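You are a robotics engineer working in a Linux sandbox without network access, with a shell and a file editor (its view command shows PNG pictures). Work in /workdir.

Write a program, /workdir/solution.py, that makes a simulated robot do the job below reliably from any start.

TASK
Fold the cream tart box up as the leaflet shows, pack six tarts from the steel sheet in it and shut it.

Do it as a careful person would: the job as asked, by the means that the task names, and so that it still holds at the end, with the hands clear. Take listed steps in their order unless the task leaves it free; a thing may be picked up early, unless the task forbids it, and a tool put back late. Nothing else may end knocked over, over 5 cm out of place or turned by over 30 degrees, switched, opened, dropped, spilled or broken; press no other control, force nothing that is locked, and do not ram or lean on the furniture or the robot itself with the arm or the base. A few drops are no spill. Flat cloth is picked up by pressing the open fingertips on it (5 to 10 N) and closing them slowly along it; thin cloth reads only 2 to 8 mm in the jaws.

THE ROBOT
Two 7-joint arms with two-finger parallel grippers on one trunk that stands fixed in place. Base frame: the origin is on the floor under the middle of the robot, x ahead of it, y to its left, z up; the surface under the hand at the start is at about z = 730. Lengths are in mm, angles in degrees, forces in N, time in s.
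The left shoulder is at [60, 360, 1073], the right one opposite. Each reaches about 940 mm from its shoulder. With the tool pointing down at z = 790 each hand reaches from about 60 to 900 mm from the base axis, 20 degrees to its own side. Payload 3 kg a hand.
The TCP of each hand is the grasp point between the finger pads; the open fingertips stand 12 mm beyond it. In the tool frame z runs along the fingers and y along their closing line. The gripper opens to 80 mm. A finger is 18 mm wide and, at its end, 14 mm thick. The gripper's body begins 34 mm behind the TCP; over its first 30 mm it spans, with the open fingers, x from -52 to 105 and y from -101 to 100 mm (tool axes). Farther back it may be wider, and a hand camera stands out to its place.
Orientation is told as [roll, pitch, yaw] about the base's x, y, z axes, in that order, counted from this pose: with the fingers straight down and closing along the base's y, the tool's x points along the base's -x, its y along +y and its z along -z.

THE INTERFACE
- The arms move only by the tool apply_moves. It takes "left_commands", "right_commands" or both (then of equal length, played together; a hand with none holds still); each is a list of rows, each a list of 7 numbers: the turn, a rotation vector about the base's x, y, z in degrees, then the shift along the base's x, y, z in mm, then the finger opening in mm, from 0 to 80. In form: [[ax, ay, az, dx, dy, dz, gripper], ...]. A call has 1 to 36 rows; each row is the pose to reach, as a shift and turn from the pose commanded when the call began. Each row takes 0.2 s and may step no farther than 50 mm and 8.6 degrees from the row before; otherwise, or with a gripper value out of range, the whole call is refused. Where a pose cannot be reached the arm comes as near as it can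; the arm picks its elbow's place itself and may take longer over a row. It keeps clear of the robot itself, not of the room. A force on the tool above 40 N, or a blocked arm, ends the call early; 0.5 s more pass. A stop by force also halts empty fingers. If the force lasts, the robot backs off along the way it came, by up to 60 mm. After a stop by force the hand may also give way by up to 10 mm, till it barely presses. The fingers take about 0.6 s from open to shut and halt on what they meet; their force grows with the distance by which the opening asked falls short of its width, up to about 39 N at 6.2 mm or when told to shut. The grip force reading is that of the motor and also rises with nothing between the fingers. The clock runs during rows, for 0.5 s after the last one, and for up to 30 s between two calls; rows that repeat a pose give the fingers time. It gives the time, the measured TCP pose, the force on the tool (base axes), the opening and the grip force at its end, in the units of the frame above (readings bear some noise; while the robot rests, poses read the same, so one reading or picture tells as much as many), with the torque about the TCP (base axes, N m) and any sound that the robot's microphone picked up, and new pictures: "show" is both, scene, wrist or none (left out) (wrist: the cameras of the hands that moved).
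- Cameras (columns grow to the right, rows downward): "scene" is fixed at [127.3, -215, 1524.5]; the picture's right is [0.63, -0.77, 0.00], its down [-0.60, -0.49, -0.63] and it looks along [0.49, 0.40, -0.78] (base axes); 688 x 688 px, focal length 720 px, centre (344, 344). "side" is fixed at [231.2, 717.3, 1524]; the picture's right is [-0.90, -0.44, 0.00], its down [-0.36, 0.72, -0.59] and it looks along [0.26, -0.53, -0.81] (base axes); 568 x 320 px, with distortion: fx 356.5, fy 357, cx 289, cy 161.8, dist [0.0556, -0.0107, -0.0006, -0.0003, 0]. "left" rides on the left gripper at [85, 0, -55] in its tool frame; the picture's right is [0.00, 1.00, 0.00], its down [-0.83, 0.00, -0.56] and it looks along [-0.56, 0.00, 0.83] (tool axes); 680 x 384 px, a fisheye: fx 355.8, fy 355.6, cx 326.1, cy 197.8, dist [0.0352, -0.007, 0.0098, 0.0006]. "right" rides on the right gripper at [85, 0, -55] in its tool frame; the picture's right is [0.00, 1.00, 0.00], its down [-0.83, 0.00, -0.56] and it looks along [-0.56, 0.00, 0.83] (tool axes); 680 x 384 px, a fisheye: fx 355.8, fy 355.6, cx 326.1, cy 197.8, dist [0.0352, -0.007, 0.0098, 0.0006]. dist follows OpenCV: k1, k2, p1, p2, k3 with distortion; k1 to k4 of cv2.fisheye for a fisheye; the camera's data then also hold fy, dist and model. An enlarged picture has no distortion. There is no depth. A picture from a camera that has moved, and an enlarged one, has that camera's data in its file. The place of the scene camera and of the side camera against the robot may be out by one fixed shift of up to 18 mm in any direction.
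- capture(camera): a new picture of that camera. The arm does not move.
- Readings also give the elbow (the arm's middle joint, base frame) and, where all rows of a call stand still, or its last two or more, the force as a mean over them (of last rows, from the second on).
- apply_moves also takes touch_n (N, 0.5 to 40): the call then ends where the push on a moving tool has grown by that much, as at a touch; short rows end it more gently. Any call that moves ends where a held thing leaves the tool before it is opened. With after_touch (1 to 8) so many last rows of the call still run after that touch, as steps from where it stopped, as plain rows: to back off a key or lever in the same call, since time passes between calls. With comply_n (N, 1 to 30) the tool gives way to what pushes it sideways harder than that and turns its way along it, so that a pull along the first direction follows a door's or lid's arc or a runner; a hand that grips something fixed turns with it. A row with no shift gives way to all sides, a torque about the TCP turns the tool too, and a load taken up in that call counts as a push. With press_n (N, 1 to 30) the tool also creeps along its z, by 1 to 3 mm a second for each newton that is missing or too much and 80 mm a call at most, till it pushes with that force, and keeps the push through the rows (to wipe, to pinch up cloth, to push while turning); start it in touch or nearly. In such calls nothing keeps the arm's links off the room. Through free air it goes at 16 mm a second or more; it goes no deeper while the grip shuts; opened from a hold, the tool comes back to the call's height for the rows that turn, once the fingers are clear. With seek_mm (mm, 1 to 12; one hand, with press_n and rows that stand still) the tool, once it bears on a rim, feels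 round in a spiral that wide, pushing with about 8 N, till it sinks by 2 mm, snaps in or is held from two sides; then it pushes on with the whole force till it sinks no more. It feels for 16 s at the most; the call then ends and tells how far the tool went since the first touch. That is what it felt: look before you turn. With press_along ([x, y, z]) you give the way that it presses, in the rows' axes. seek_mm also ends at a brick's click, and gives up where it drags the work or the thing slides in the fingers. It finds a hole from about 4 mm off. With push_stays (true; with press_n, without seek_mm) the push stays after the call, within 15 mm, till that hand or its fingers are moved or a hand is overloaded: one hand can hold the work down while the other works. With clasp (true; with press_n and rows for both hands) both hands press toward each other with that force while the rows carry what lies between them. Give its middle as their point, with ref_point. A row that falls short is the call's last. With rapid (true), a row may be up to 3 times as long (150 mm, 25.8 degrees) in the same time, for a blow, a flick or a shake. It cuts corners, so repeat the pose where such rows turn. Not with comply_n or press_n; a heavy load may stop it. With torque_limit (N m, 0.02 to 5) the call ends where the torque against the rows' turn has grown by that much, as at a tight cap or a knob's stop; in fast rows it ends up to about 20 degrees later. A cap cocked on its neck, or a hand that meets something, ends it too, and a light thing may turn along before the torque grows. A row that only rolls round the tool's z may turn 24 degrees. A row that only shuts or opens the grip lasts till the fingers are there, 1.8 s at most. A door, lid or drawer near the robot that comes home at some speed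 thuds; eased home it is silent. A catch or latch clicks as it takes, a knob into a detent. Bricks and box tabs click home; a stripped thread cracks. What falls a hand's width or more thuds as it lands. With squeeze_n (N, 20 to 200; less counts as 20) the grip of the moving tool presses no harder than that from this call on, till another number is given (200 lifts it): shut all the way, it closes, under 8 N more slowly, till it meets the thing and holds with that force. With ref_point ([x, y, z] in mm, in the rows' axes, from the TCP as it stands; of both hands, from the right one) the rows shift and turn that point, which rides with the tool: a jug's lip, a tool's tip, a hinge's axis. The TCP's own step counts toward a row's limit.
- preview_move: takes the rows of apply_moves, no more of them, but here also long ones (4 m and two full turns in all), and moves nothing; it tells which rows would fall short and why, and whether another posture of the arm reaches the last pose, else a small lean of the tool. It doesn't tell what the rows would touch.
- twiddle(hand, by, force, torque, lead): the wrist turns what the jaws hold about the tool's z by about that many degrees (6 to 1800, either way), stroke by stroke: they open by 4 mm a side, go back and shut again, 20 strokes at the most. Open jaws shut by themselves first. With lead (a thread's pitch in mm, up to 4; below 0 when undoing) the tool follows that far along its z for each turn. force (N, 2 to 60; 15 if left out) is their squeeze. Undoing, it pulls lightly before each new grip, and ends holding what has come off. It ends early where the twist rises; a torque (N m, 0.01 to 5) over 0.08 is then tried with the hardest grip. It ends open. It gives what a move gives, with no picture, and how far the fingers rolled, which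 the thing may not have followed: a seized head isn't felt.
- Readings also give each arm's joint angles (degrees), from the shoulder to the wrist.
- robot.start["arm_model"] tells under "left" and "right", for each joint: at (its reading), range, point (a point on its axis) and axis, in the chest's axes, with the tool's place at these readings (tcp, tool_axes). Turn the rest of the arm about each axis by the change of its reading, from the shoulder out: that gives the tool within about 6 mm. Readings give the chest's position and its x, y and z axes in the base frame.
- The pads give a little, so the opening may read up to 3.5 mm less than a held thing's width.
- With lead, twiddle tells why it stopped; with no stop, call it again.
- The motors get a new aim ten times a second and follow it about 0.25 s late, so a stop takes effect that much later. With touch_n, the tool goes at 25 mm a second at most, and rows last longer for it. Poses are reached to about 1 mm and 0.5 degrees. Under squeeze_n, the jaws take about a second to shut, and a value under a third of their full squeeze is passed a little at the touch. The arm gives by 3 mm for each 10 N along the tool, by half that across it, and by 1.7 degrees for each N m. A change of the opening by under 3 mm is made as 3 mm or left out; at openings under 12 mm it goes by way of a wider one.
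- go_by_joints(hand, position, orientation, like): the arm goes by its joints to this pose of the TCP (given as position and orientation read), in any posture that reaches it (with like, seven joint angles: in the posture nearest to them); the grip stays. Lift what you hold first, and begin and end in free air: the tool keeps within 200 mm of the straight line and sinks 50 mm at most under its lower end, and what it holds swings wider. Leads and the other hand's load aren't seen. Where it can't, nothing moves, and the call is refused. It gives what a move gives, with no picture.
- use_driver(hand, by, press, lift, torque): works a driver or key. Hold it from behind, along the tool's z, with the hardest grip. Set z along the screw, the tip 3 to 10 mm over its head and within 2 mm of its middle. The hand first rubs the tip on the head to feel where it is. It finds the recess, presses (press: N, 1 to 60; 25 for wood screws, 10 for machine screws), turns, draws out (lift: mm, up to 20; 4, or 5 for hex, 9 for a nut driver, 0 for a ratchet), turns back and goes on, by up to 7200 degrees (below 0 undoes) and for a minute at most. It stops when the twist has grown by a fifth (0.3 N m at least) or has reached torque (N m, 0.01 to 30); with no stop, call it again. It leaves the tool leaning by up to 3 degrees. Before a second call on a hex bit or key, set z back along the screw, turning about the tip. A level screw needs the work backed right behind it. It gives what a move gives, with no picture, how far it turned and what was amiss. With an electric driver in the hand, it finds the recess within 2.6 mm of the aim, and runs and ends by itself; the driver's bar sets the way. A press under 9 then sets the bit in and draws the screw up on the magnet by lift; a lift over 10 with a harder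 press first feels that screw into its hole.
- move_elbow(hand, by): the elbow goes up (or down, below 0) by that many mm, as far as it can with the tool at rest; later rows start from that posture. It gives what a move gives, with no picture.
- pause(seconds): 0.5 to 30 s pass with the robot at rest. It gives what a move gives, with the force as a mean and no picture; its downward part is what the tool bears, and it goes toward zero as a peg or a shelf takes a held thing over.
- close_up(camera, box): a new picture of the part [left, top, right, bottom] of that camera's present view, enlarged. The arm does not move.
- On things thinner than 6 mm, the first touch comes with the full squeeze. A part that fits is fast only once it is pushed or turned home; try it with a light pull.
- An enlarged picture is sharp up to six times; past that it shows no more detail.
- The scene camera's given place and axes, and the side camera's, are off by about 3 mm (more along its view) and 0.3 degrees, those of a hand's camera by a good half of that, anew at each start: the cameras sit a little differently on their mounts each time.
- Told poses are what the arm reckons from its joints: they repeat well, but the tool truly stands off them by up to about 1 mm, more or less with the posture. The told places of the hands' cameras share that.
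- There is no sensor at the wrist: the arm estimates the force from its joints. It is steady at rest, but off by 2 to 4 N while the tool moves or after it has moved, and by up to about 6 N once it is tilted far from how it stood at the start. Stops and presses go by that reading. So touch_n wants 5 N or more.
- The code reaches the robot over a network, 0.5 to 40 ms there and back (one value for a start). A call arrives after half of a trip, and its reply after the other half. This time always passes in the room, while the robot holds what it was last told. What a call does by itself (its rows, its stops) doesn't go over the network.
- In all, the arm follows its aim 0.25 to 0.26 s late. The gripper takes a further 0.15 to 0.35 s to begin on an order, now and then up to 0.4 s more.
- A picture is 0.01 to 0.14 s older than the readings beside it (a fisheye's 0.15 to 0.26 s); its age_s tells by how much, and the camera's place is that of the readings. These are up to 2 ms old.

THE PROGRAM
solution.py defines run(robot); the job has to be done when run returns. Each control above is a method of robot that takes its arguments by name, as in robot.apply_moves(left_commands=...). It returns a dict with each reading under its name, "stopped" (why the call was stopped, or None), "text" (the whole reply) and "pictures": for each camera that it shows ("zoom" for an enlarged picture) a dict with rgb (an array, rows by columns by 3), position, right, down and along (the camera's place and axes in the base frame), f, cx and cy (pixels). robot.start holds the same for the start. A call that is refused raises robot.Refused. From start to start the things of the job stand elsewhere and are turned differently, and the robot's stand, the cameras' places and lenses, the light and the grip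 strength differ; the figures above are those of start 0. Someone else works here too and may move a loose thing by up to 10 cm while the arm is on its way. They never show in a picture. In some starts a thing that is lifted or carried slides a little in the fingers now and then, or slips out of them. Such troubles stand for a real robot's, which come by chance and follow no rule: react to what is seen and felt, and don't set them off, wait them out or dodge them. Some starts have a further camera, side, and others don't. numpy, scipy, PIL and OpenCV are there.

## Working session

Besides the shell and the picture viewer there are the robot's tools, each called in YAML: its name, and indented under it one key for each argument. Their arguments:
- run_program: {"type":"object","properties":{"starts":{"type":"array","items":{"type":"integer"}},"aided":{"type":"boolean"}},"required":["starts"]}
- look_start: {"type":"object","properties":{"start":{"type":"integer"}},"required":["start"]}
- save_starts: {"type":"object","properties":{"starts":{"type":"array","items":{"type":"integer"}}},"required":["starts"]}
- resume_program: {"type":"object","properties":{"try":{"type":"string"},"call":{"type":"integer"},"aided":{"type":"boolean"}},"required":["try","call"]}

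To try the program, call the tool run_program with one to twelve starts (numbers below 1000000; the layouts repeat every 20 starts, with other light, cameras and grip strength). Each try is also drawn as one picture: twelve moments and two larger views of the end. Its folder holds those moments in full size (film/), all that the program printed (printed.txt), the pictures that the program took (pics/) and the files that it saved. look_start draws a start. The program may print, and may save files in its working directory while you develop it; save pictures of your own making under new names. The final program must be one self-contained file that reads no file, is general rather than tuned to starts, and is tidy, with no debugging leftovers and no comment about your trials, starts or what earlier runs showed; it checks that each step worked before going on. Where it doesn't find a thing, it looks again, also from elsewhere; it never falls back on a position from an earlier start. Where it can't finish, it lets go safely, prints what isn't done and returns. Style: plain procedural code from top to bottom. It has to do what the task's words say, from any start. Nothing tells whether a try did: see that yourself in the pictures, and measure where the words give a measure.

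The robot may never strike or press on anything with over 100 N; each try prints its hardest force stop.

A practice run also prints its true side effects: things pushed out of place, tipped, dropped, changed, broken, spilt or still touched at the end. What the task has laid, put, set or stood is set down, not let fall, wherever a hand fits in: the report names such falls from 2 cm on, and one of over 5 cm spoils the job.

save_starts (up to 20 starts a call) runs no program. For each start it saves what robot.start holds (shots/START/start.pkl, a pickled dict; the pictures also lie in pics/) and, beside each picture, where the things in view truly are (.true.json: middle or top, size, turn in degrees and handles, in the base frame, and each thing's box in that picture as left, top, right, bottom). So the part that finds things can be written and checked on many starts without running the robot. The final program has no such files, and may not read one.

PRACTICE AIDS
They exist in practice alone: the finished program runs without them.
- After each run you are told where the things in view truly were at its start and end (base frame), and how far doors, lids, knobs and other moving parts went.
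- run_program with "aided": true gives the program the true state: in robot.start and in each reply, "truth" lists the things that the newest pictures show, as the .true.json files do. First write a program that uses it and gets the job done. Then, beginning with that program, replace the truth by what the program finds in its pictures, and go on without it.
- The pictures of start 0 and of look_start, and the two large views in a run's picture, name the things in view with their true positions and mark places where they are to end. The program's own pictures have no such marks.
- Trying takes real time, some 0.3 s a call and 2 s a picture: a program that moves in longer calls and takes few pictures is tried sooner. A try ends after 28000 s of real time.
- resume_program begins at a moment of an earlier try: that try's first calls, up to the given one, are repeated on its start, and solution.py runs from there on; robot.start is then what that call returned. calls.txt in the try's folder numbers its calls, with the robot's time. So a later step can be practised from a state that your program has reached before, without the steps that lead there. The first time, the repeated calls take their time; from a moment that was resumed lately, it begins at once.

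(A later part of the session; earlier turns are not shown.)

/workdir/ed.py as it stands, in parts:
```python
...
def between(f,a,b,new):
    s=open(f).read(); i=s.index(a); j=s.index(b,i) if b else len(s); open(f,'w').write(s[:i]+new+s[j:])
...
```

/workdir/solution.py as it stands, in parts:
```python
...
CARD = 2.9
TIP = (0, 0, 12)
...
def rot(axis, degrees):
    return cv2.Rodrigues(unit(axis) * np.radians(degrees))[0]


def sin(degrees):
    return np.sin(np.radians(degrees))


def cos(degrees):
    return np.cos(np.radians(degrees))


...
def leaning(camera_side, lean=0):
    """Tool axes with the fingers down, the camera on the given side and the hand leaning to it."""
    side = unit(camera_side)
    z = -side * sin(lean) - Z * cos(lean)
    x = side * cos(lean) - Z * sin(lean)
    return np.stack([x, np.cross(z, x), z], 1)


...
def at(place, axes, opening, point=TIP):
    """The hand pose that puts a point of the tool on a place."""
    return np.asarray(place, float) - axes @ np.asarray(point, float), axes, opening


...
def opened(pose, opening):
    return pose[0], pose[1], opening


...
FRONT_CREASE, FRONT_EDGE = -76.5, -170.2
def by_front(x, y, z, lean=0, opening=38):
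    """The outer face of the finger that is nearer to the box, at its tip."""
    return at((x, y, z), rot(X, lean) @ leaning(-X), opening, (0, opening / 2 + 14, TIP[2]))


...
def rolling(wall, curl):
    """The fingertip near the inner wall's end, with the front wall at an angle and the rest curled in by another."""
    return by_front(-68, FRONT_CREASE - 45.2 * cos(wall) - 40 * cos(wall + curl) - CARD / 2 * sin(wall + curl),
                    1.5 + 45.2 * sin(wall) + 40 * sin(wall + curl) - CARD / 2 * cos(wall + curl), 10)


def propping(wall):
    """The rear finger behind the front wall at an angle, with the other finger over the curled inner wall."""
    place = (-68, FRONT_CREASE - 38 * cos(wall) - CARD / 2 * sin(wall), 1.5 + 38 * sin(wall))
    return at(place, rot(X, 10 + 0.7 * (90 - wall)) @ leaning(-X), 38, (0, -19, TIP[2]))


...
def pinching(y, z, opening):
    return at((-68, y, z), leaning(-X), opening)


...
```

```bash
cd /workdir && cat src/f_pack.py src/g_run.py src/z_dev.py
```

```text
# ---------------------------------------------------------------- packing

TART_SPOTS = [(-47, 27, -45), (0, 27, 45), (47, 27, 45), (-47, -22, 45), (0, -22, 45), (47, -22, 45)]
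TART_GRIP = 40


def over_spot(spot, z, opening=TART_GRIP):
    return at((spot[0], spot[1], z), rot(Z, spot[2]) @ leaning(-Y), opening)


def pack_stances():
    return [{'right': over_spot(spot, 7)} for spot in TART_SPOTS[::2] + TART_SPOTS[-1:]]


def in_box(tart):
    x, y, _ = to_box([*tart, TABLE])
    return abs(x) < 90 and abs(y) < 76


def look_at_tarts():
    """The tarts in the box and those outside it, looked for from further places while some are missing."""
    locate()
    views, (x, y), box = S['views'], S['sheet'][0], S['box']
    for pose in (above(x, y - 70, 250, 90), above(box['x'], box['y'], 220, 90), above(x - 30, y, 280, 0), above(x, y - 170, 280, 90)):
        lift_to({'left': parked('left'), 'right': pose})
        views.append(snap('right'))
        tarts = gather_tarts(views)
        if len(tarts) >= 6:
            break
    return [tart for tart in tarts if in_box(tart)], [tart for tart in tarts if not in_box(tart)]


def finger_outline(pose):
    tcp, axes, opening = pose
    corners = [(across, side * (opening / 2 + out), 0) for across in (-9, 0, 9) for side in (-1, 1) for out in (0, 14)]
    return tcp + corners @ axes.T


def tart_distance(points, tarts):
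    """How far points in the base frame keep from the rims of the tarts."""
    return min((np.linalg.norm(points[..., :2] - tart, axis=-1).min() for tart in tarts), default=999) - 21


def free_spot(inside):
    """A spot in the box, near a planned one if possible, where the tart and the fingers clear the walls and the tarts inside."""
    spots = lattice((-59, -36, -45), (59, 48, 45), (1, 1, 15)).reshape(-1, 3)
    fingers = placed(finger_outline(over_spot((0, 0, 0), 7, 45)), spots)[..., :2]
    room = ((83, 65) - abs(fingers - (0, 2))).min((1, 2))
    for tart in inside:
        room = np.min([room, np.linalg.norm(spots[:, :2] - tart, axis=1) - 42, np.linalg.norm(fingers - tart, axis=2).min(1) - 21], 0)
    astray = np.min([0.05 * np.linalg.norm(spots - spot, axis=1) + 0.3 * order for order, spot in enumerate(TART_SPOTS)], 0)
    best = np.argmax(np.minimum(room, 1.5) + 3 * np.minimum(room, 0) - astray)
    if room[best] < -2.5:
        raise Unfinished('there is no room for another tart')
    return spots[best]


def next_pick(tarts, wanted):
    """A tart near the box, and a turn of the hand near the wanted one that clears the leaflet, the box and the rest."""
    def worth(choice):
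        tart, yaw = choice
        tcp, axes, _ = pose = above(*tart, 9, yaw, 50)
        x, y, _ = to_box(finger_outline(pose)).T
        room = min(leaflet_distance(tcp + HAND_BODY @ axes.T).min() / 2, np.maximum(abs(x) - 98, -83 - y).min() / 2,
                   tart_distance(finger_outline(pose), [other for other in tarts if other is not tart]))
        return min(room, 8) - 0.02 * abs(yaw - wanted) + 0.07 * tart[1]

    return max(((tart, yaw) for tart in tarts for yaw in np.arange(-15, 166, 7.5)), key=worth)


def with_tart(poses, mm, **options):
    move('right', poses, mm=mm, soft=4, **options)


def shows_pastry(view, points):
    return sample(view['warmth'], project(camera(view), points), 0) > 1.6


def tart_is_held():
    """Whether the hand's camera sees pastry where the top of a held tart would be."""
    tcp, axes = measured('right')
    return shows_pastry(snap('right'), tcp + lattice((0, -14, 0), (14, 14, 0), (1, 1, 1))[:, :, 0] @ axes.T).mean() > 0.5


def check_tart():
    if not tart_is_held():
        raise Trouble('the tart has slipped')


def fingers_have_room(view, pose):
    """Whether no other tart lies under the open fingers. Beyond the mat colour does not tell: the wood there looks like pastry."""
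    tcp, axes, _ = pose
    under = lattice((-11, 26, -1.5), (11, 42, -1.5), (1, 1, 1)).reshape(-1, 3)
    under = tcp + np.vstack([under, under * (1, -1, 1)]) @ axes.T
    others = [tart for tart in find_tarts(view) if np.linalg.norm(tart - tcp[:2]) > 20]
    return (np.mean(shows_pastry(view, under[None]) & (under[:, 1] > S['mat end'] + 20)) < 0.01
            and tart_distance(finger_outline(opened(pose, 50)), others) > -1)


def pick_tart(tart, yaw):
    """Look at a tart from close by and take it so lightly that it keeps no dent. Gives the pose where it stood."""
    for _ in range(4):
        go({'right': above(*tart, 45, yaw, 50)}, 70)
        view = snap('right')
        nearest = min(find_tarts(view), key=lambda other: np.linalg.norm(other - tart), default=None)
        if nearest is None or in_box(nearest):
            raise Trouble('the tart is not where it was seen')
        off, tart = np.linalg.norm(nearest - tart), nearest
        if off < 7:
            break
    else:
        raise Trouble('the tart keeps moving')
    home = above(*tart, 9, yaw, TART_GRIP)
    if not fingers_have_room(view, home):
        raise Trouble('another tart lies in the way of the fingers')
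    move('right', [opened(raised(home, 24), 50), opened(home, 50)], mm=8)
    for _ in range(3):
        move('right', [opened(home, 50)], squeeze_n=200)
        with_tart([home], 8)
        pause(1.5)
        if TART_GRIP - 2 < S['reply']['right_finger_gap'] < TART_GRIP + 0.2:
            break
    return home


def set_down(pose):
    with_tart([raised(pose, 5), pose], 6)
    move('right', [opened(pose, 45)] * 2)
    move('right', [opened(raised(pose, 68), 45)], mm=15)


def pack_tart(tarts, spot):
    """Carry a tart low over the table and the front wall into the box, or put it back if the box has moved."""
    over = world(over_spot(spot, 58))
    home = pick_tart(*next_pick(tarts, yaw_of('right', over)))
    x, y, _ = to_box(home[0])
    ahead = world(at((np.clip(x, -60, 60), -125, 58), over_spot(spot, 7)[1], TART_GRIP))
    try:
        if y < -125:
            with_tart([raised(home, 28)], 6)
            with_tart([raised(ahead, -21), ahead], 20)
        else:
            with_tart([raised(home, 49)], 6)
        confirm_place()
        check_tart()
        with_tart([over], 15)
        confirm_place()
        for depth in (28, 40):
            check_tart()
            with_tart([raised(over, -depth)], 5, touch_n=8)
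    except Trouble:
        aim = S['aim']['right']
        with_tart([raised(aim, over[0][2] - aim[0][2])], 10)
        if tart_is_held():
            with_tart([raised(home, 49)], 15)
            set_down(home)
        raise
    set_down(raised(over, -51))


# ---------------------------------------------------------------- shutting

def under_lid(angle, overlap):
    """The fingers behind the lid's far end while it swings up, with the back wall lagging behind it."""
    wall, slope = np.interp(angle, [44, 98, 130], [33, 70, 90]), max(angle, 75)
    y = 76.5 + 45 * cos(wall) + 143 * cos(angle) + CARD / 2 * sin(angle) - overlap * cos(slope)
    z = 45 * sin(wall) + 143 * sin(angle) + CARD / 2 * (1 - cos(angle)) - overlap * sin(slope)
    return at((0, y, z), leaning(Y, 15), 60, TIP_FRONT)


def on_lid(ajar, lever, deeper=0, wall=90, lean=25):
    """The fingertips on top of the lid, at a distance from its crease, while it is ajar by an angle."""
    over = CARD / 2 + 9 * abs(sin(lean - ajar))
    y = 78.7 + 45 * cos(wall) - lever * cos(ajar) + over * sin(ajar)
    z = 1.4 + 45 * sin(wall) + lever * sin(ajar) + over * cos(ajar)
    return at((0, y, z - deeper), leaning(Y, lean), 60)


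def lid_way():
    """Poses that swing the lid over the box.

    A lid whose crease is bent already is pushed near that crease, so that its wings do not come down on the ears.
    """
    wall, fold = S['box'].get('back wall', 0), S['box'].get('lid', 0)
    if fold > 35:
        wall, fold = min(wall, 55), min(fold, 55)
        way = [on_lid(180 - a - fold, 14, 0, a, np.interp(a, [55, 90], [40, 25])) for a in np.linspace(wall, 90, 10)]
        return [(way[0][0] + 30 * Y, *way[0][1:])] + way + [on_lid(38, lever) for lever in range(20, 51, 6)]
    return ([under_lid(angle, np.interp(angle, [70, 100], [14, 20])) for angle in np.r_[28:101:4, 105:126:5]]
            + [on_lid(a, np.interp(a, [38, 52], [50, 112]), lean=np.interp(a, [38, 52], [25, 15])) for a in range(52, 37, -1)])


def on_front(y, z):
    return at((0, y, z), leaning(-Y, 35), 60)


def by_tuck(y, z, lean=20):
    return at((0, y, z), leaning(-Y, lean), 60, TIP_FRONT)


def shut_stances():
    return ([{'left': under_lid(angle, 14), 'right': on_front(-78, 43)} for angle in (28, 80, 125)]
            + [{'left': on_lid(38, 50), 'right': by_tuck(-105, 100)}, {'left': on_lid(12, 50), 'right': by_tuck(-58, 59)},
               {'left': on_lid(0, 50), 'right': at((0, -170, 110), leaning(-Y), 60)}])


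def shut_lid():
    """Swing the lid over, guide its tuck in behind the front wall and press it home."""
    way = lid_way()
    hover({'left': raised(way[0], 130), 'right': on_front(-78, 75)}, 220, shut_stances())
    work('right', [on_front(-78, 56)], mm=10)
    work('right', [on_front(-78, 43)], mm=1.5)
    work('left', way[:1], mm=25)
    work('left', way[1:], mm=15)
    work('right', [on_front(-90, 54), by_tuck(-105, 72, 25), by_tuck(-105, 100)], mm=8)
    work('left', [on_lid(ajar, 50) for ajar in range(36, 21, -2)])
    work('right', [by_tuck(-55 - 27 * cos(angle), 100 - 27 * sin(angle)) for angle in range(0, 91, 6)], mm=8)
    angles = range(21, 11, -1)
    move_both({'left': [world(on_lid(ajar, 50, 1)) for ajar in angles],
               'right': [world(by_tuck(np.interp(ajar, [12, 21], [-58, -55]), np.interp(ajar, [12, 21], [59, 72]))) for ajar in angles]})
    work('right', [by_tuck(-80, 62)], mm=4)
    work('right', [at((0, -170, 110), leaning(-Y), 60)], mm=20)
    work('left', [on_lid(ajar, 50, 3) for ajar in (10, 8, 6, 4, 2, 0)] + [on_lid(0, 50, 4)])
    pause(10)
    work('left', [on_lid(0, 50, -10)], mm=2)
    work('left', [on_lid(0, 50, -100)], mm=20)


# ---------------------------------------------------------------- the job

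TRIES = 8
FOLD_YAWS, LID_YAWS = (0, 95), (-5, 15)
LOCKED_FRONT = {'front wall': 89, 'wall top': 84, 'inner wall': 95, 'left side': 89, 'right side': 89}


def attempt(stances, later, yaws, action, *arguments):
    """Make room for a step and run it; where it meets trouble, free the hands. Tells whether it ran through."""
    try:
        make_room(stances, later, yaws)
        action(*arguments)
        return True
    except Trouble as trouble:
        print('Trouble:', trouble)
        if isinstance(trouble, OutOfReach):
            S['shunned'].append(box_place())
        let_go()
        return False


def do_flap(part, least, later, yaws):
    name = part['name']
    for _ in range(TRIES):
        through = attempt(flap_stances(part), later, yaws, fold_flap, part)
        locate([{name: angle} for angle in (least + 10, least + 20, least, least - 12, 40, 25, 10, 0)])
        if through and S['box'][name] >= least:
            return
    raise Unfinished(f'the {name} does not stay up')


def do_ear(part, later):
    name = part['name']
    for _ in range(TRIES):
        through = attempt(ear_stances(part), later, FOLD_YAWS, fold_ear, part)
        moved = locate([{name: angle} for angle in (82, 40, 20, 0)])
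        if through and moved < 12 and S['box'][name] > 60:
            return
    raise Unfinished(f'the {name} is not folded in')


def front_is_up():
    return S['box'].get('front wall') == LOCKED_FRONT['front wall']


def do_front():
    loose = [{'front wall': a, 'wall top': b, 'inner wall': c}
             for a, b, c in ((70, 60, 60), (51, 52, 63), (55, 55, 45), (50, 45, 15), (52, 30, 4), (50, 10, 4), (48, 0, 0),
                             (35, 0, 0), (20, 0, 0), (10, 0, 0), (0, 0, 0))]
    S['clicks'] = 0
    for _ in range(TRIES):
        if not (S['clicks'] and front_is_up()):
            attempt(front_stances(), [], FOLD_YAWS, roll_front)
            locate([LOCKED_FRONT] + loose)
        if front_is_up():
            through = attempt([{'right': on_rim(45)}], [], (-90, 120), press_front)
            locate([LOCKED_FRONT] + loose)
            if through and S['clicks'] and front_is_up():
                return
    raise Unfinished('the front wall is not locked')


def do_back(later):
    for _ in range(TRIES):
        through = attempt(back_stances(), later, LID_YAWS, raise_back)
        locate([{'back wall': angle, 'lid': 4} for angle in (35, 42, 50, 28, 20, 10, 0)])
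        if through and S['box']['back wall'] + S['box']['lid'] > 30:
            return
    raise Unfinished('the back wall does not stay up')


def do_tarts():
    spots = []
    for _ in range(14):
        inside, outside = look_at_tarts()
        if len(inside) >= 6:
            S['sheet top'] = 10
            return
        if outside:
            seen = [to_box([*tart, TABLE])[:2] for tart in inside]
            spot = free_spot(seen + (spots if len(seen) < len(spots) else []))
            if attempt(pack_stances(), shut_stances(), LID_YAWS, pack_tart, outside, spot):
                spots.append(spot[:2])
    raise Unfinished('not all six tarts are packed')


def do_lid():
    for _ in range(TRIES):
        attempt(shut_stances(), [], LID_YAWS, shut_lid)
        locate([{'back wall': a, 'lid': b} for a, b in ((88, 92), (84, 76), (75, 62), (63, 50), (58, 30), (50, 10), (35, 4))])
        if S['box']['back wall'] + S['box']['lid'] > 168:
            return
    raise Unfinished('the lid is not shut')


def steps():
    walls = [flap_stances(part) for part in SIDES] + [ear_stances(part) for part in EARS] + [front_stances()]
    lid = back_stances() + pack_stances() + shut_stances()
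    return ([(survey,)]
            + [(do_flap, part, 70, sum(walls[i + 1:], []), FOLD_YAWS) for i, part in enumerate(SIDES)]
            + [(do_ear, part, sum(walls[i + 3:], [])) for i, part in enumerate(EARS)]
            + [(do_front,)]
            + [(do_flap, part, 78, flap_stances(WINGS[1]), FOLD_YAWS) for part in WINGS]
            + [(do_flap, TUCK, 54, lid, LID_YAWS), (do_back, lid), (do_tarts,), (do_lid,)])


def begin(robot):
    S.update(robot=robot, reply=robot.start, arms=robot.start['arm_model'], chest=np.array(robot.start['chest position']),
             clicks=0, pinning=None, mat={}, mount={hand: np.zeros(7) for hand in HANDS})
    S['at work'] = False
    S['shoulder'] = {hand: S['chest'] + S['arms'][hand]['point'][0] for hand in HANDS}
    S['aim'] = {hand: measured(hand) + (80,) for hand in HANDS}


def run(robot):
    begin(robot)
    try:
        for action, *arguments in steps():
            S['shunned'] = []
            action(*arguments)
        print('The box is folded, packed and shut.')
    except (Trouble, Unfinished) as reason:
        let_go()
        print('Not done:', reason)


# ---- development harness
import json, time, traceback
np.set_printoptions(precision=1, suppress=True, linewidth=200)
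RESUME = None
LAST = 99
D = {'T': {}, 'n': 0, 'tarts': [], 'fmax': 0}
TN = {'lid flap': 'tuck'}
def log(*a):
    with open('log.txt', 'a') as f: print('%4d %5.0f' % (D['n'], S['reply'].get('time', 0)), *a, file=f)
def note(r):
    ts = r.get('truth') or []
    for t in ts:
        n = t['name'].replace('cream tart box ', '')
        n = n.replace('left', 'R').replace('right', 'left').replace('R', 'right').replace('lid wing', 'wing'); n = TN.get(n, n)
        D['T'][n] = t
    if any(t['name'] == 'tart' for t in ts): D['tarts'] = [t['centre'] for t in ts if t['name'] == 'tart']
class Spy:
    def __init__(s, r): s.r = r; s.start = r.start; s.Refused = r.Refused
    def __getattr__(s, k):
        def f(**kw):
            r = getattr(s.r, k)(**kw); D['n'] += 1; note(r)
            if k == 'preview_move' and 'fall short' in r['text']: log('   !! preview', r['text'][:260].replace('\n', ' '))
            if k == 'apply_moves':
                ls = [l[:150] for l in r['text'].split('\n') if 'short by' in l or 'sound' in l or 'heard' in l]
                if ls or r['stopped']: log('   !!', (r['stopped'] or '')[:150], ls)
                with open('moves.txt', 'a') as o:
                    print(D['n'], '%.1f' % r['time'], [x.name for x in traceback.extract_stack() if x.name not in ('f', 'w', 'move_both', 'move', 'work')][-1], end=' ', file=o)
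                    if 'box' in S:
                        keep = S['reply']; S['reply'] = r
                        for h in HANDS:
                            p, A = measured(h); print(h[0].upper() + ('*' if h + '_commands' in kw else ''), to_box(p + A @ TIP), 'F', box_force(h), 'g%.1f/%.1f' % (r[h + '_finger_gap'], r[h + '_finger_force']), 'tl %.0f ey %.0f' % (tilt_of(h), r[h + '_elbow'][1]), end=' | ', file=o)
                        S['reply'] = keep
                    print(file=o)
            return r
        return f
def tilt_of(h):
    m = S['arms'][h]; q = reading(h, 'joint angles'); P = np.array(m['point'], float); A = np.array(m['axis'], float)
    for i in range(6):
        R = rot(A[i], q[i] - m['at'][i]); P[i + 1:] = (P[i + 1:] - P[i]) @ R.T + P[i]; A[i + 1:] = A[i + 1:] @ R.T
    l = unit(P[5] - P[0]); lev = unit(np.cross(Z, l)); e = P[3] - P[0]
    return np.degrees(np.arctan2(e @ lev, e @ np.cross(l, lev))) * SIDE[h]
def short(n): return ''.join(w[0] for w in n.split()) if ' ' in n else n
def boxstr(b): return '(%.1f %.1f %.1f) ' % (b['x'], b['y'], b['yaw']) + ' '.join('%s=%.0f' % (short(k), v) for k, v in b.items() if k not in PLACE and abs(v) > 0.5)
def truthstr():
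    t = D['T'].get('cream tart box')
    if not t: return ''
    return 'TRUE (%d %d %d t%d) ' % (*t['centre'][:2], t['yaw'], t['tilt']) + ' '.join('%s=%.0f' % (short(k), v['now']) for k, v in D['T'].items() if abs(v.get('now', 0)) > 0.5)
def wrap(name, before=None, after=None):
    g = globals()[name]
    def w(*a, **k):
        if before: before(*a, **k)
        r = g(*a, **k)
        if after: after(r, *a, **k)
        return r
    w.__name__ = name; globals()[name] = w
wrap('fit', after=lambda r, *a, **k: D.update(fit=r))
wrap('contradiction', after=lambda r, views, box: log('     fit', boxstr({k: box[k] for k in PLACE}), 'n %d spread %.2f contra %.2f' % (D['fit'][1], D['fit'][2], r)))
wrap('locate', after=lambda r, *a, **k: log('  located', 'moved %.1f' % r, boxstr(S['box']), '|', truthstr()))
wrap('survey', after=lambda r: log('  survey', boxstr(S['box']), truthstr(), 'edge', S['edge'], 'wall', S['wall'], 'leaflet', np.array(S['leaflet']), np.array(S['sheet'][0]), np.array(S['sheet'][1]), S['mount']))
wrap('confirm_place', after=lambda r, *a, **k: log('     fit hover %.1f' % distance_moved(D['fit'][0], S['box'])))
wrap('slide', before=lambda g: log('  slide to', g))
wrap('carry', before=lambda g, h: log('  carry to', g))
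wrap('make_room', after=lambda r, st, la, y: log('  room', tilted_margins(st, [box_place()])[:, 0].round(), '%.0f' % step_margin(st, y, [box_place()])[0]))
wrap('push_edge', after=lambda r, h, p, o: log('  pushed', r, box_force(h).round()))
wrap('look_at_tarts', after=lambda r: log('  tarts in', [to_box([*t, 730])[:2].round().tolist() for t in r[0]], 'out', [t.round().tolist() for t in r[1]], 'TRUE', D['tarts']))
_print = print
def print(*a, **k):
    if 'file' not in k: log('PRINT', *[str(x)[:200] for x in a])
    _print(*a, **k)
_steps = steps
def plain(v):
    if isinstance(v, dict): return {k: plain(x) for k, x in v.items()}
    if isinstance(v, (list, tuple, np.ndarray)): return [plain(x) for x in v]
    return v.item() if isinstance(v, np.generic) else v
def steps():
    for i, st in enumerate(_steps()):
        if (RESUME and i < RESUME['step']) or i > LAST + 1: continue
        log('STEP', i, st[0].__name__, st[1]['name'] if len(st) > 1 and isinstance(st[1], dict) else '')
        with open('state.jsonl', 'a') as f: _print(json.dumps({'step': i, 'call': D['n'], 'S': plain({k: v for k, v in S.items() if k not in ('robot', 'reply', 'aim', 'views')})}), file=f)
        if i <= LAST: yield st
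_begin = begin
def begin(robot):
    robot = Spy(robot); note(robot.start)
    if not RESUME: return _begin(robot)
    S['clicks'] = 0; S['pinning'] = None; S['at work'] = False; S.update(RESUME['S']); D['n'] = RESUME['call']; S.update(robot=robot, reply=robot.start, chest=np.array(S['chest']))
    for k in ('mount', 'shoulder'): S[k] = {h: np.array(v) for h, v in S[k].items()}
    S['aim'] = {h: measured(h) + (min(80, robot.start[h + '_finger_gap']),) for h in HANDS}
_work = work
def tracing(names, least=6, cam='right', every=1, when=lambda: True):
    global work
    def work(hand, poses, **k):
        if len(poses) < least or not when(): return _work(hand, poses, **k)
        for i in range(0, len(poses), every):
            _work(hand, poses[i:i + every], **k)
            S['robot'].capture(camera=cam)
            p, A = measured(hand)
            log(' tr', hand[0], to_box(p + A @ TIP), 'F', box_force(hand).round(), ' '.join('%s=%.0f' % (short(n), D['T'][n]['now']) for n in names if n in D['T']))
wrap('free_spot', after=lambda r, i: log('  spot', np.array(r)))
wrap('tart_is_held', after=lambda r: log('     fit held', r) if r else log('  NOT HELD', D['tarts']))
```

```bash
cd /workdir && cat src/b_vision.py; cat off.py fn.sh lg.sh sm.sh ed.py
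```

```text
# ---------------------------------------------------------------- the box as hinged panels

def band(half_width, y0, y1):
    return [(-half_width, y0), (half_width, y0), (half_width, y1), (-half_width, y1)]


def blank_panels():
    """Each panel of the flat blank: its parent, a point of its crease, the way out from it, its outline."""
    panels = {
        'base': (None, (0, 0), X, band(91.5, -76.5, 76.5)),
        'front wall': ('base', (0, -76.5), -Y, band(92.8, -121.7, -76.5)),
        'wall top': ('front wall', (0, -121.7), -Y, band(88.5, -128.4, -121.7)),
        'inner wall': ('wall top', (0, -128.4), -Y, [(-88.5, -128.4), (88.5, -128.4), (85.7, -170.2), (-85.7, -170.2)]),
        'back wall': ('base', (0, 76.5), Y, band(91.5, 76.5, 121.5)),
        'lid': ('back wall', (0, 121.5), Y, band(87.5, 121.5, 264.5)),
        'tuck': ('lid', (0, 264.5), Y, [(-82.2, 264.5), (82.2, 264.5), (70.5, 301.2), (-70.5, 301.2)]),
    }
    for hand, s in SIDE.items():
        def mirrored(outline):
            return [(s * x, y) for x, y in outline]
        side = hand + ' side'
        panels[side] = ('base', (s * 91.5, 0), s * X, mirrored([(91.5, -73.5), (136.4, -73.5), (136.4, 73.5), (91.5, 73.5)]))
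        panels[hand + ' back ear'] = (side, (0, 73.5), Y, mirrored(
            [(94.8, 73.5), (134.4, 73.5), (134.4, 106), (124, 126.1), (94.8, 126.1)]))
        panels[hand + ' front ear'] = (side, (0, -73.5), -Y, mirrored(
            [(94.8, -73.5), (134.4, -73.5), (134.4, -111), (123.5, -130.6), (94.8, -130.6)]))
        panels[hand + ' wing'] = ('lid', (s * 86.6, 0), s * X, mirrored(
            [(86.6, 127), (98, 133), (108, 142), (117, 155), (123.7, 169), (123.7, 244), (86.6, 258.5)]))
        panels[hand + ' tab'] = ('inner wall', (0, -170.2), -Y, mirrored([(33, -170.2), (67, -170.2), (66, -173.1), (34, -173.1)]))
    return panels


PANELS = blank_panels()
SLABS = {name: np.array([(x, y, z) for z in (0, CARD) for x, y in panel[3]]) for name, panel in PANELS.items()}
PLACE = ['x', 'y', 'yaw']


def panel_frames(box):
    """For each panel, the turn and shift that take it from the flat blank into the base frame."""
    frames = {None: (rot(Z, box['yaw']), np.array([box['x'], box['y'], TABLE]))}
    for name, (parent, crease, out, _) in PANELS.items():
        turn, shift = frames[parent]
        if box.get(name):
            pivot = np.array([*crease, CARD / 2])
            fold = rot([out[1], -out[0], 0], box[name])
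            turn, shift = turn @ fold, shift + turn @ (pivot - fold @ pivot)
        frames[name] = turn, shift
    return frames


def panel_corners(box):
    frames = panel_frames(box)
    return {name: slab @ frames[name][0].T + frames[name][1] for name, slab in SLABS.items()}


# ---------------------------------------------------------------- pictures

FOCAL = 356.0
SIZE = (920, 520)
CENTRE = np.array(SIZE) / 2
CARD_WARMTH = 0.45


def straightened(picture):
    """A fisheye picture as a pinhole camera would take it, and where it has content."""
    u, v = np.meshgrid((np.arange(SIZE[0]) - CENTRE[0]) / FOCAL, (np.arange(SIZE[1]) - CENTRE[1]) / FOCAL)
    radius = np.hypot(u, v) + 1e-9
    angle = np.arctan(radius)
    scale = angle * np.polyval([*picture['dist'][3::-1], 1], angle ** 2) / radius
    column = (picture['cx'] + picture['f'] * u * scale).astype(np.float32)
    row = (picture['cy'] + picture['fy'] * v * scale).astype(np.float32)
    height, width = picture['rgb'].shape[:2]
    image = cv2.remap(picture['rgb'].astype(np.float32), column, row, cv2.INTER_LINEAR)
    return image, (column > 1) & (row > 1) & (column < width - 2) & (row < height - 2)


def view_of(hand, picture):
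    """A picture as warmth: 0 on the mat, about 0.6 on grey, 1 on card and over 2 on pastry."""
    image, seen = straightened(picture)
    red, _, blue = cv2.split(cv2.GaussianBlur(image, (0, 0), 0.7) + 3)
    ratio = np.log(red / blue)
    lit = np.sort(ratio[seen & (blue > 45)])
    bluest = lit[len(lit) // 50]
    level = float(np.median(lit[lit < bluest + 0.1]))
    if hand not in S['mat'] or level < S['mat'][hand] + 0.06:
        S['mat'][hand] = level
    level = S['mat'][hand]
    warmth = np.where(seen & (red + blue > 30), (ratio - level) / CARD_WARMTH, 0.6).astype(np.float32)
    return {'hand': hand, 'warmth': warmth, 'seen': seen, 'bright': red + blue,
            'blueness': blue - red * np.float32(np.exp(-level - CARD_WARMTH)),
            'mat': warmth < 0.3, 'card': (warmth > 0.85) & (warmth < 1.6),
            'position': np.array(picture['position'], float),
            'axes': np.array([picture['right'], picture['down'], picture['along']], float).T}


def snap(hand):
    return view_of(hand, S['robot'].capture(camera=hand)['pictures'][hand])


def camera(view, mount=None):
    """Place and axes of a view's camera, corrected for how it sits on its mount."""
    mount = S['mount'][view['hand']] if mount is None else mount
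    return (view['position'] + view['axes'] @ mount[:3],
            view['axes'] @ Rotation.from_rotvec(np.radians(mount[3:6])).as_matrix())


def project(place, points):
    local = (points - place[0]) @ place[1]
    return CENTRE + FOCAL * local[..., :2] / np.maximum(local[..., 2:], 15)


def sample(image, pixels, outside):
    pixels = np.clip(pixels, -9, 9999).astype(np.float32)
    return cv2.remap(image, pixels[..., 0], pixels[..., 1], cv2.INTER_LINEAR, borderValue=outside)


def filled(polygons, size):
    mask = np.zeros(size[::-1], np.uint8)
    for polygon in polygons:
        cv2.fillConvexPoly(mask, cv2.convexHull(np.round(polygon * 8).astype(np.int32)), 1, shift=3)
    return mask


# ---------------------------------------------------------------- fitting the box to pictures

def outline_points(view, box):
    """Points of the model's outer outline in a view: their panels, flat places, pixels and outward normals."""
    place = camera(view)
    pixels = {name: project(place, corners) for name, corners in panel_corners(box).items()}
    covered = filled(pixels.values(), SIZE).astype(np.float32)
    frames = panel_frames(box)
    owners, flat, spots, normals = [], [], [], []
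    for index, (name, corners) in enumerate(pixels.items()):
        hull = cv2.convexHull(corners.astype(np.float32), returnPoints=False)[:, 0]
        for i, j in zip(hull, np.roll(hull, -1)):
            along = corners[j] - corners[i]
            count = int(min(np.linalg.norm(along), 900) / 5)
            if count:
                points = SLABS[name][i] + (np.arange(count)[:, None] + 0.5) / count * (SLABS[name][j] - SLABS[name][i])
                normal = unit([along[1], -along[0]])
                owners += [index] * count
                flat.append(points)
                spots.append(project(place, points @ frames[name][0].T + frames[name][1]))
                normals += [normal * np.sign(normal @ (corners[i] - corners.mean(0)))] * count
    if not owners:
        return np.zeros(0, int), np.zeros((0, 3)), np.zeros((0, 2)), np.zeros((0, 2))
    flat, spots, normals = np.vstack(flat), np.vstack(spots), np.array(normals)
    beyond = spots[:, None] + normals[:, None] * np.array([2.0, 4.0, 6.0])[:, None]
    keep = (sample(covered, beyond, 1).max(1) < 0.5) & (sample(view['seen'].astype(np.float32), beyond, 0).min(1) > 0.9)
    return np.array(owners)[keep], flat[keep], spots[keep], normals[keep]


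def edge_matches(view, box, reach):
    """For each outline point, the nearest place along its normal where card gives way to mat."""
    owners, flat, spots, normals = outline_points(view, box)
    if not len(owners):
        return owners, flat, spots, normals
    steps = np.arange(-reach - 4, reach + 4.1, 0.5)
    pixels = spots[:, None] + normals[:, None] * steps[:, None]
    warmth, blueness = sample(view['warmth'], pixels, 0.6), sample(view['blueness'], pixels, 0)
    k = np.arange(8, len(steps) - 9)
    half = (blueness[:, k + 6] + blueness[:, k + 8]) / 4
    inside = np.maximum(warmth[:, k - 5], warmth[:, k - 8])
    crossing = ((blueness[:, k] < half) & (blueness[:, k + 1] >= half) & (inside > 0.8) & (inside < 1.7)
                & (warmth[:, k + 6] < 0.35) & (warmth[:, k + 8] < 0.3))
    best = np.where(crossing, abs(steps[k]), np.inf).argmin(1)
    rows = np.arange(len(best))
    low, high = blueness[rows, k[best]], blueness[rows, k[best] + 1]
    offset = steps[k[best]] + 0.5 * (half[rows, best] - low) / np.maximum(high - low, 1e-3)
    found = crossing[rows, best]
    return owners[found], flat[found], (spots + normals * offset[:, None])[found], normals[found]


def edge_errors(box, views, matches, mounts):
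    frames = panel_frames(box)
    turns = np.array([frames[name][0] for name in PANELS])
    shifts = np.array([frames[name][1] for name in PANELS])
    errors = []
    for view, (owners, flat, edges, normals) in zip(views, matches):
        mount = mounts[view['hand']]
        pixels = project(camera(view, mount), np.einsum('nij,nj->ni', turns[owners], flat) + shifts[owners])
        errors.append(((edges - pixels) * normals).sum(1) - mount[6])
    return np.concatenate(errors)


def fit(views, box, hinges=(), reaches=(16, 8, 4, 3)):
    """The box's place and the named hinge angles that suit the outlines best.

    Also gives the number of outline points that agree and how far the place may be off, in mm.
    """
    names = PLACE + list(hinges)
    first = np.array([box.get(name, 0.0) for name in names], float)
    leeway = np.array([15, 15, 8] + [12] * len(hinges), float)
    bound = np.array([200, 200, 60] + [14] * len(hinges), float)
    values = first
    for reach in reaches:
        matches = [edge_matches(view, {**box, **dict(zip(names, values))}, reach) for view in views]

        def misfit(v):
            return np.r_[edge_errors({**box, **dict(zip(names, v))}, views, matches, S['mount']), (v - first) / leeway]

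        result = least_squares(misfit, values, bounds=(first - bound, first + bound), loss='cauchy', f_scale=reach / 4, max_nfev=12)
        values = result.x
    spread = np.sqrt(abs(np.diag(np.linalg.pinv(result.jac.T @ result.jac))))
    agreeing = int((abs(result.fun[:-len(names)]) < 1.5).sum())
    return {**box, **dict(zip(names, values.tolist()))}, agreeing, float(np.linalg.norm(spread[:3] * [1, 1, 2.5]))


def calibrate(views, box):
    """Find the mounts of both hand cameras together with the place of the flat blank."""
    leeway = np.tile([2, 2, 2, 0.25, 0.25, 0.25, 1], 2)
    values = np.r_[[box[name] for name in PLACE], S['mount']['left'], S['mount']['right']]
    for reach in (8, 4, 3):
        matches = [edge_matches(view, box, reach) for view in views]

        def misfit(v):
            mounts = {'left': v[3:10], 'right': v[10:]}
            return np.r_[edge_errors(dict(zip(PLACE, v)), views, matches, mounts), 3 * v[3:] / leeway]

        values = least_squares(misfit, values, loss='soft_l1', f_scale=reach / 4, max_nfev=12).x
        box = dict(zip(PLACE, values.tolist()))
        S['mount'] = {'left': values[3:10], 'right': values[10:]}
    return box


# ---------------------------------------------------------------- the table from above

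CELL = 4.0
GRID = np.stack(np.meshgrid(np.arange(100, 1100, CELL), np.arange(-480, 1000, CELL), indexing='ij'), -1)


def from_above(view, key, places=GRID, height=0.0, outside=0.0):
    points = np.concatenate([places, np.full(places.shape[:-1] + (1,), TABLE + height)], -1)
    place = camera(view)
    ahead = (points - place[0]) @ place[1][:, 2] > 15
    return np.where(ahead, sample(view[key].astype(np.float32), project(place, points), outside), outside)


def correlate(image, kernel):
    return cv2.filter2D(image.astype(np.float32), -1, kernel.astype(np.float32), borderType=cv2.BORDER_CONSTANT)


def search(views, box, yaws):
    """The place where the box's shadow on the table covers most card and has most mat around it."""
    maps = [(from_above(view, 'card'), from_above(view, 'mat')) for view in views]
    best = (-np.inf, box)
    for yaw in yaws:
        corners = panel_corners({**box, 'yaw': yaw}).values()
        score = 0
        for view, (card, mat) in zip(views, maps):
            eye = camera(view)[0]
            shadows = [eye + (c - eye) * (eye[2] - TABLE) / np.maximum(eye[2] - c[:, 2:], 40) for c in corners]
            shape = filled([((s[:, :2] - [box['x'], box['y']]) / CELL + 90)[:, ::-1] for s in shadows], (181, 181))
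            ring = cv2.dilate(shape, np.ones((7, 7), np.uint8)) - shape
            score = score + correlate(card, shape - 3.0 * ring) + correlate(mat, 3.0 * ring - 2.0 * shape)
        if score.max() > best[0]:
            x, y = GRID[np.unravel_index(score.argmax(), score.shape)]
            best = score.max(), {**box, 'x': x, 'y': y, 'yaw': float(yaw)}
    return best[1]


def over_table(view, pixels):
    """Whether pixels look at the table rather than past its edge, where the floor may have the colour of card."""
    eye, axes = camera(view)
    rays = (pixels - CENTRE) / FOCAL @ axes.T[:2] + axes[:, 2]
    return eye[0] + rays[..., 0] * (TABLE - eye[2]) / np.minimum(rays[..., 2], -1e-3) > S.get('edge', 0) + 12


def contradiction(views, box):
    """The share of the model's outline that the pictures clearly show to be elsewhere."""
    wrong = right = 0
    for view in views:
        _, _, spots, normals = outline_points(view, box)
        if len(spots):
            inner, outer = sample(view['warmth'], spots[:, None] + normals[:, None] * [[-4], [4]], 0.6).T
            wrong += ((inner < 0.3) | ((outer > 0.95) & (outer < 1.5) & over_table(view, spots))).sum()
            right += ((inner > 0.8) & (outer < 0.3)).sum()
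    return wrong / max(wrong + right, 1)


def scan_hinges(views, box, choices):
    """Of several sets of hinge angles, the first that covers about as much card and as little mat as any."""
    pixels = np.indices(SIZE).T
    worth = [(view['card'] & over_table(view, pixels)) - 2.0 * view['mat'] for view in views]
    scores = []
    for choice in choices:
        corners = panel_corners({**box, **choice}).values()
        scores.append(sum((filled([project(camera(view), c) for c in corners], SIZE) * w).sum()
                          for view, w in zip(views, worth)))
    return {**box, **choices[int(np.argmax(np.array(scores) > max(scores) - 150))]}


def find_tarts(view, height=22.5):
    """The middles of the round pastry tops in a view. Tops that touch are told apart by their cores."""
    places = view['position'][:2] - 400 + np.indices((800, 800)).transpose(1, 2, 0)
    pastry = (from_above(view, 'warmth', places, height) > 1.75).astype(np.uint8)
    pastry = cv2.morphologyEx(pastry, cv2.MORPH_CLOSE, np.ones((3, 3), np.uint8))
    outlines = cv2.findContours(pastry, cv2.RETR_LIST, cv2.CHAIN_APPROX_NONE)[0]
    cv2.drawContours(pastry, [outline for outline in outlines if cv2.contourArea(outline) < 300], -1, 1, cv2.FILLED)
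    cores = (cv2.distanceTransform(pastry, cv2.DIST_L2, 5) > 13).astype(np.uint8)
    points, tarts = places[pastry > 0], []
    for core in cv2.findContours(cores, cv2.RETR_EXTERNAL, cv2.CHAIN_APPROX_NONE)[0]:
        (column, row), radius = cv2.minEnclosingCircle(core)
        distances = np.linalg.norm(points - places[round(row), round(column)], axis=1)
        if 3 < radius < 14 and (distances < 19).sum() > 960 and (abs(distances - 27) < 2).sum() < 380:
            tarts.append(points[distances < 24].mean(0))
    return tarts


def mat_map(views):
    """Where the mat shows from above in any of the views."""
    mat = np.max([from_above(view, 'mat') for view in views], 0) > 0.9
    return cv2.morphologyEx(mat.astype(np.uint8), cv2.MORPH_OPEN, np.ones((3, 3), np.uint8)) > 0


def find_bounds(views):
    """Find the table's near edge, the wall to the left and the mat's end to the right."""
    mat = mat_map(views)
    columns, rows = mat.sum(0) > 25, mat.sum(1) > 25
    if not columns.any() or not rows.any():
        raise Trouble('the mat is not in view')
    S['edge'] = np.percentile(GRID[mat.argmax(0)[columns], 0, 0], 25) - CELL / 2
    S['mat end'] = np.percentile(GRID[0, mat.argmax(1)[rows], 1], 20)
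    S['wall'] = max(620, np.percentile(GRID[0, -1 - mat[:, ::-1].argmax(1)[rows], 1], 80))


def find_leaflet(views):
    """Find the leaflet's foot as a long straight gap in the mat."""
    mat = mat_map(views)
    blank = filled([((c[:, :2] - GRID[0, 0]) / CELL)[:, ::-1] for c in panel_corners(S['box']).values()], mat.shape[::-1])
    known = cv2.dilate(blank, np.ones((3, 3), np.uint8)) > 0
    known |= sheet_distance(np.dstack([GRID, np.full(mat.shape, TABLE)])) < 4
    seen = np.max([from_above(view, 'seen') for view in views], 0) > 0.9
    evidence = np.where(mat | known, 1.0, -1.0 * seen) * (GRID[..., 0] > S['edge'] + 150)
    offsets = (np.indices((141, 141)).transpose(1, 2, 0) - 70) * CELL
    best = -np.inf
    for yaw in np.arange(-40, 41, 2.0):
        depth, across = offsets @ [cos(yaw), sin(yaw)], abs(offsets @ [-sin(yaw), cos(yaw)])
        stand = (depth > 0) & (depth < 40) & (across < 210)
        around = (depth > -40) & (depth < 40) & (across < 250) & ~stand
        score = correlate(evidence, around - 1.5 * stand)
        if score.max() > best:
            best = score.max()
            S['leaflet'] = (*GRID[np.unravel_index(score.argmax(), score.shape)], yaw)
import glob,json,time,sys,os
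import numpy as np
from PIL import Image
from cam import load
np.set_printoptions(precision=2,suppress=True,linewidth=220)
for f in sorted(glob.glob('/workdir/src/[a-g]_*.py')): exec(compile(open(f).read(),f,'exec'))
def reset():
    S.clear(); S.update(mat={},mount={h:np.zeros(7) for h in HANDS},shoulder={'left':np.array([60,360,1073.]),'right':np.array([60,-360,1073.])})
def views_in(d):
    out=[]
    for f in sorted(glob.glob(d+'/pics/*.png'),key=lambda f:int(os.path.basename(f).split('_')[0])):
        h=os.path.basename(f)[:-4].split('_')[1]
        if h in HANDS:
            c=load(f); v=view_of(h,c); v['file']=f; v['pic']=c; out.append(v)
    return out
def draw(v,box,reach=4):
    im=straightened(v['pic'])[0].astype(np.uint8).copy()
    for p in outline_points(v,box)[2]: cv2.circle(im,tuple(int(round(x)) for x in p),1,(255,0,0),-1)
    for p in edge_matches(v,box,reach)[2]: cv2.circle(im,tuple(int(round(x)) for x in p),1,(0,255,0),-1)
    return im
def sheet(ims,cols,name='pics/m.png',scale=1):
    ims=[cv2.resize(i,None,fx=scale,fy=scale,interpolation=cv2.INTER_AREA) for i in ims]
    ims+=[ims[0]*0]*(-len(ims)%cols)
    Image.fromarray(np.vstack([np.hstack(ims[i:i+cols]) for i in range(0,len(ims),cols)])).save(name)
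def state(d,step=-1):
    reset(); L=[json.loads(l) for l in open(d+'/state.jsonl')]
    st=(L[-1] if step<0 else [l for l in L if l['step']==step][0])['S']
    S.update(st)
    for k in ('mount','shoulder'): S[k]={h:np.array(v) for h,v in st[k].items()}
    S['chest']=np.array(S['chest'])
def pics(d,nums):
    out=[]
    for n in nums:
        f=glob.glob(d+'/pics/%03d_*.png'%n)[0]; h=os.path.basename(f)[:-4].split('_')[1]
        c=load(f); v=view_of(h,c); v['file']=f; v['pic']=c; out.append(v)
    return out
def last(d,k=2):
    return pics(d,sorted(int(os.path.basename(f)[:3]) for f in glob.glob(d+'/pics/*.png'))[-k:])
def verdict(v,box):
    im=straightened(v['pic'])[0].astype(np.uint8).copy()
    _,_,spots,normals=outline_points(v,box)
    if len(spots):
      inner,outer=sample(v['warmth'],spots[:,None]+normals[:,None]*[[-4],[4]],0.6).T
      for p,i,o in zip(spots,inner,outer):
        c=(255,0,0) if i<0.3 else (255,0,255) if 0.95<o<1.5 else (0,255,0) if i>0.8 and o<0.3 else (255,255,0)
        cv2.circle(im,tuple(int(round(x)) for x in p),2,c,-1)
    return im[20:500,110:810]
def at_call(d,call,k=2):
    caps=[int(c[0]) for c in (l.split() for l in open(d+'/calls.txt')) if c[-1]=='capture']
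    nums=sorted(int(os.path.basename(f).split('_')[0]) for f in glob.glob(d+'/pics/*.png'))
    n=len(nums)-len(caps)+sum(c<=call for c in caps)
    return pics(d,nums[n-k:n])
m () 
{ 
    awk -v a=$2 -v b=$3 '$1>=a && $1<=b' runs/$1/moves.txt | sed -e 's/  */ /g' -e 's/\[ /[/g' | cut -c1-170;
    echo
}
#!/bin/bash
# lg.sh RUN [width] [fromstep]
for d in runs/$1*; do echo "== $d"; python3 - $d ${2:-190} ${3:-0} <<'PY'
import sys,re
d,w,s=sys.argv[1],int(sys.argv[2]),int(sys.argv[3]); on=s==0; last={}
for l in open(d+'/log.txt'):
    if ' STEP ' in l: on=int(l.split()[3])>=s
    if '     fit' in l or '  room ' in l or '!! stopped' in l: continue
    l=re.sub(r"\{'left': array.*",'',l); l=re.sub(r' \(the readings are from.*|; the commanded pose.*|out of reach, approached as far as the arm can','',l)
    if ' located ' in l:
        a,_,b=l.partition('|'); out=[]
        for k,part in (('m',a),('t',b)):
            def keep(m):
                key=k+m.group(1); v=int(m.group(2)); old=last.get(key,0)
                if abs(v-old)<3: return ''
                last[key]=v; return m.group(0)
            out.append(re.sub(r' (\w+)=(-?\d+)',keep,part.rstrip('\n')))
        l='|'.join(out).replace('located moved','loc').replace('TRUE ','').replace(' t0)',')')
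    if on: print(re.sub(r' +',' ',l.rstrip())[:w])
PY
done
#!/bin/bash
# sm.sh RUN: troubles and counts per step
for d in runs/$1*; do python3 - $d <<'PY'
import sys,re
d=sys.argv[1]; out=[]; cur=None
for l in open(d+'/log.txt'):
    w=l.split()
    if ' STEP ' in l: cur=[w[3],w[0],0,[]]; out.append(cur)
    elif cur is None: continue
    elif ' located ' in l: cur[2]+=1
    elif ' slide to' in l or ' carry to' in l: cur[2]-=1; cur[3].append('mv')
    elif 'packed and shut' in l: cur[3].append('DONE t=%s'%w[1])
    elif 'left the tool' in l and 'PRINT' not in l: cur[3].append(w[0]+':loss')
    elif 'PRINT' in l: cur[3].append(w[0]+':'+re.sub(r'stopped in row \d+ |the force on the tool passed its limit at| \(the readings.*|; the comm.*|Trouble: ','',l.split('PRINT ')[1].strip())[:60])
    elif 'would meet' in l: cur[3].append(w[0]+':guard')
    elif 'thud' in l: cur[3].append(w[0]+':thud')
    elif 'NOT HELD' in l: cur[3].append(w[0]+':notheld')
for o in out:
    seen={}
    for x in o[3]:
        k=x.split(':',1)[-1]; seen.setdefault(k,[x,0])[1]+=1
    o[3]=[x+('*%d'%n if n>1 else '') for x,n in seen.values()]
print(d[5:],' '.join('[%s@%s%s %s]'%(s,c,' x%d'%n if n>1 else '',', '.join(t)) for s,c,n,t in out if [x for x in t if not x.startswith('mv')] or (n>1 and s!='12') or n>7))
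PY
done
import re
def sub(f,a,b,n=1):
    s=open(f).read(); assert s.count(a)>=1,(f,a); open(f,'w').write(s.replace(a,b) if n==0 else s.replace(a,b,n))
def between(f,a,b,new):
    s=open(f).read(); i=s.index(a); j=s.index(b,i) if b else len(s); open(f,'w').write(s[:i]+new+s[j:])
A,B,C,Dl,E,F,G,Zd=['/workdir/src/'+x for x in ('a_motion.py','b_vision.py','c_plan.py','d_look.py','e_fold.py','f_pack.py','g_run.py','z_dev.py')]
```

```bash
cd /workdir && cp -r src src_ctx15a && cat > /tmp/e.py <<'EOF'
from ed import *
between(E,'def propping(wall):','def pinching(','''def propping(y, z, lean, opening=40):
    """The inner edge of the rear fingertip, while the other finger reaches over the front wall."""
    return at((-68, y, z), rot(X, lean) @ leaning(-X), opening, (0, -opening / 2, TIP[2]))


def rolling_way(curl):
    """Poses that raise the front wall and turn the inner wall down, from as far as it is curled already.

    An inner wall that is well curled is too slack to take the front wall along: the rear finger then props that wall up.
    """
    if curl > 35:
        return ([propping(-215, 60, 10)] * 3 + [propping(-150, 36, 30)] + [propping(y, 34, 30) for y in np.linspace(-140, -79.5, 13)]
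                + [propping(-79, np.interp(lean, [10, 30], [37, 34]), lean) for lean in (26, 22, 18, 14, 10)]
                + [propping(-79, z, np.interp(z, [10, 37], [0, 10]), opening)
                   for z, opening in ((33, 40), (29, 36), (25, 36), (22, 32), (19, 32), (16, 28), (13, 28), (10, 28))])
    outside = by_front(-68, FRONT_EDGE - 14, 5.5)
    if curl < 15:
        up = [by_front(-68, FRONT_CREASE - 96.5 * cos(a) - CARD / 2 * sin(a) + 1.5, max(5.5, 96.5 * sin(a) - 9.5),
                       np.interp(a, [10, 30], [0, 10])) for a in np.r_[6:51:4, 55:91:5]]
    else:
        up = [rolling(a, curl) for a in np.linspace(10, 90, 17)]
    down = [by_front(-68, -38.5, z, np.interp(z, [15, 37], [0, 10])) for z in (53, 49, 45, 41, 37, 33, 29, 25, 20, 15, 10)]
    return [opened(outside, 14), outside, outside] + up + [rolling(90, a) for a in np.arange(7.5, 76, 7.5) if a > curl] + down


''')
EOF
python3 /tmp/e.py; tail -12 solution.py; cat runs/108*/log.txt | cut -c1-150 | head -60
```

```text
        for i in range(0, len(poses), every):
            _work(hand, poses[i:i + every], **k)
            S['robot'].capture(camera=cam)
            p, A = measured(hand)
            log(' tr', hand[0], to_box(p + A @ TIP), 'F', box_force(hand).round(), ' '.join('%s=%.0f' % (short(n), D['T'][n]['now']) for n in names if n in D['T']))
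wrap('free_spot', after=lambda r, i: log('  spot', np.array(r)))
wrap('tart_is_held', after=lambda r: log('     fit held', r) if r else log('  NOT HELD', D['tarts']))

RESUME['call']=230
RESUME['S']['box'].update({'x':466.3,'y':236.0,'yaw':3.2,'front wall':49,'wall top':56,'inner wall':29})
TRIES=1
tracing(['front wall','wall top','inner wall','right front ear','right side'], least=20, every=2)
 230   491 STEP 7 do_front 
 230   491   room [20. 11.] 20
 234   497      fit (466.7 236.1 3.2)  n 378 spread 0.13 contra 0.01
 234   497      fit hover 0.6
 240   504  tr r [ -68.4 -217.2    5.8] F [-0.  0. -0.] fw=49 wt=54 iw=30 rfe=85 rs=86
 242   506  tr r [ -68.4 -162.6   43.2] F [-0. -0. -2.] fw=49 wt=54 iw=30 rfe=85 rs=86
 244   506  tr r [ -68.  -152.9   51.5] F [-1. -1. -0.] fw=49 wt=54 iw=30 rfe=85 rs=86
 246   507  tr r [ -68.2 -143.2   58.9] F [ 0. -1. -1.] fw=49 wt=54 iw=30 rfe=85 rs=86
 248   508  tr r [ -68.9 -131.5   63. ] F [-1. -1. -1.] fw=49 wt=54 iw=30 rfe=85 rs=86
 250   509  tr r [ -68.6 -119.1   66.2] F [-1. -1. -1.] fw=49 wt=54 iw=30 rfe=85 rs=86
 252   510  tr r [ -68.5 -107.4   67.1] F [ 0. -0. -2.] fw=51 wt=55 iw=30 rfe=85 rs=86
 254   511  tr r [-68.1 -95.7  65.6] F [-1. -2. -0.] fw=58 wt=58 iw=30 rfe=85 rs=86
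 256   512  tr r [-68.1 -83.6  62.2] F [-0. -2.  0.] fw=65 wt=60 iw=31 rfe=86 rs=86
 258   513  tr r [-68.2 -72.   56.9] F [ 2. -1. -0.] fw=66 wt=66 iw=34 rfe=86 rs=85
 260   514  tr r [-68.4 -70.7  51.4] F [-3. -6. 15.] fw=65 wt=76 iw=30 rfe=86 rs=86
 262   515  tr r [-68.1 -70.8  49.1] F [-6. -9. 27.] fw=63 wt=93 iw=16 rfe=88 rs=89
 263   515    !! stopped in row 2 (right hand): the force on the tool passed its limit at 42 N (the readings are from after the stop); the commanded p
 263   516 PRINT Trouble: stopped in row 2 (right hand): the force on the tool passed its limit at 42 N (the readings are from after the stop); the co
 270   528      fit (467.8 238.1 3.3)  n 382 spread 0.25 contra 0.00
 270   528      fit (467.8 238.1 3.3)  n 382 spread 0.25 contra 0.00
 270   528   located moved 2.7 (467.8 238.1 3.3) ls=84 rs=86 rbe=82 lbe=82 rfe=82 lfe=82 fw=49 wt=38 iw=49 | TRUE (468 238 3 t0) iw=30 wt=55 rfe=85 fw
 271   530 PRINT Not done: the front wall is not locked
```

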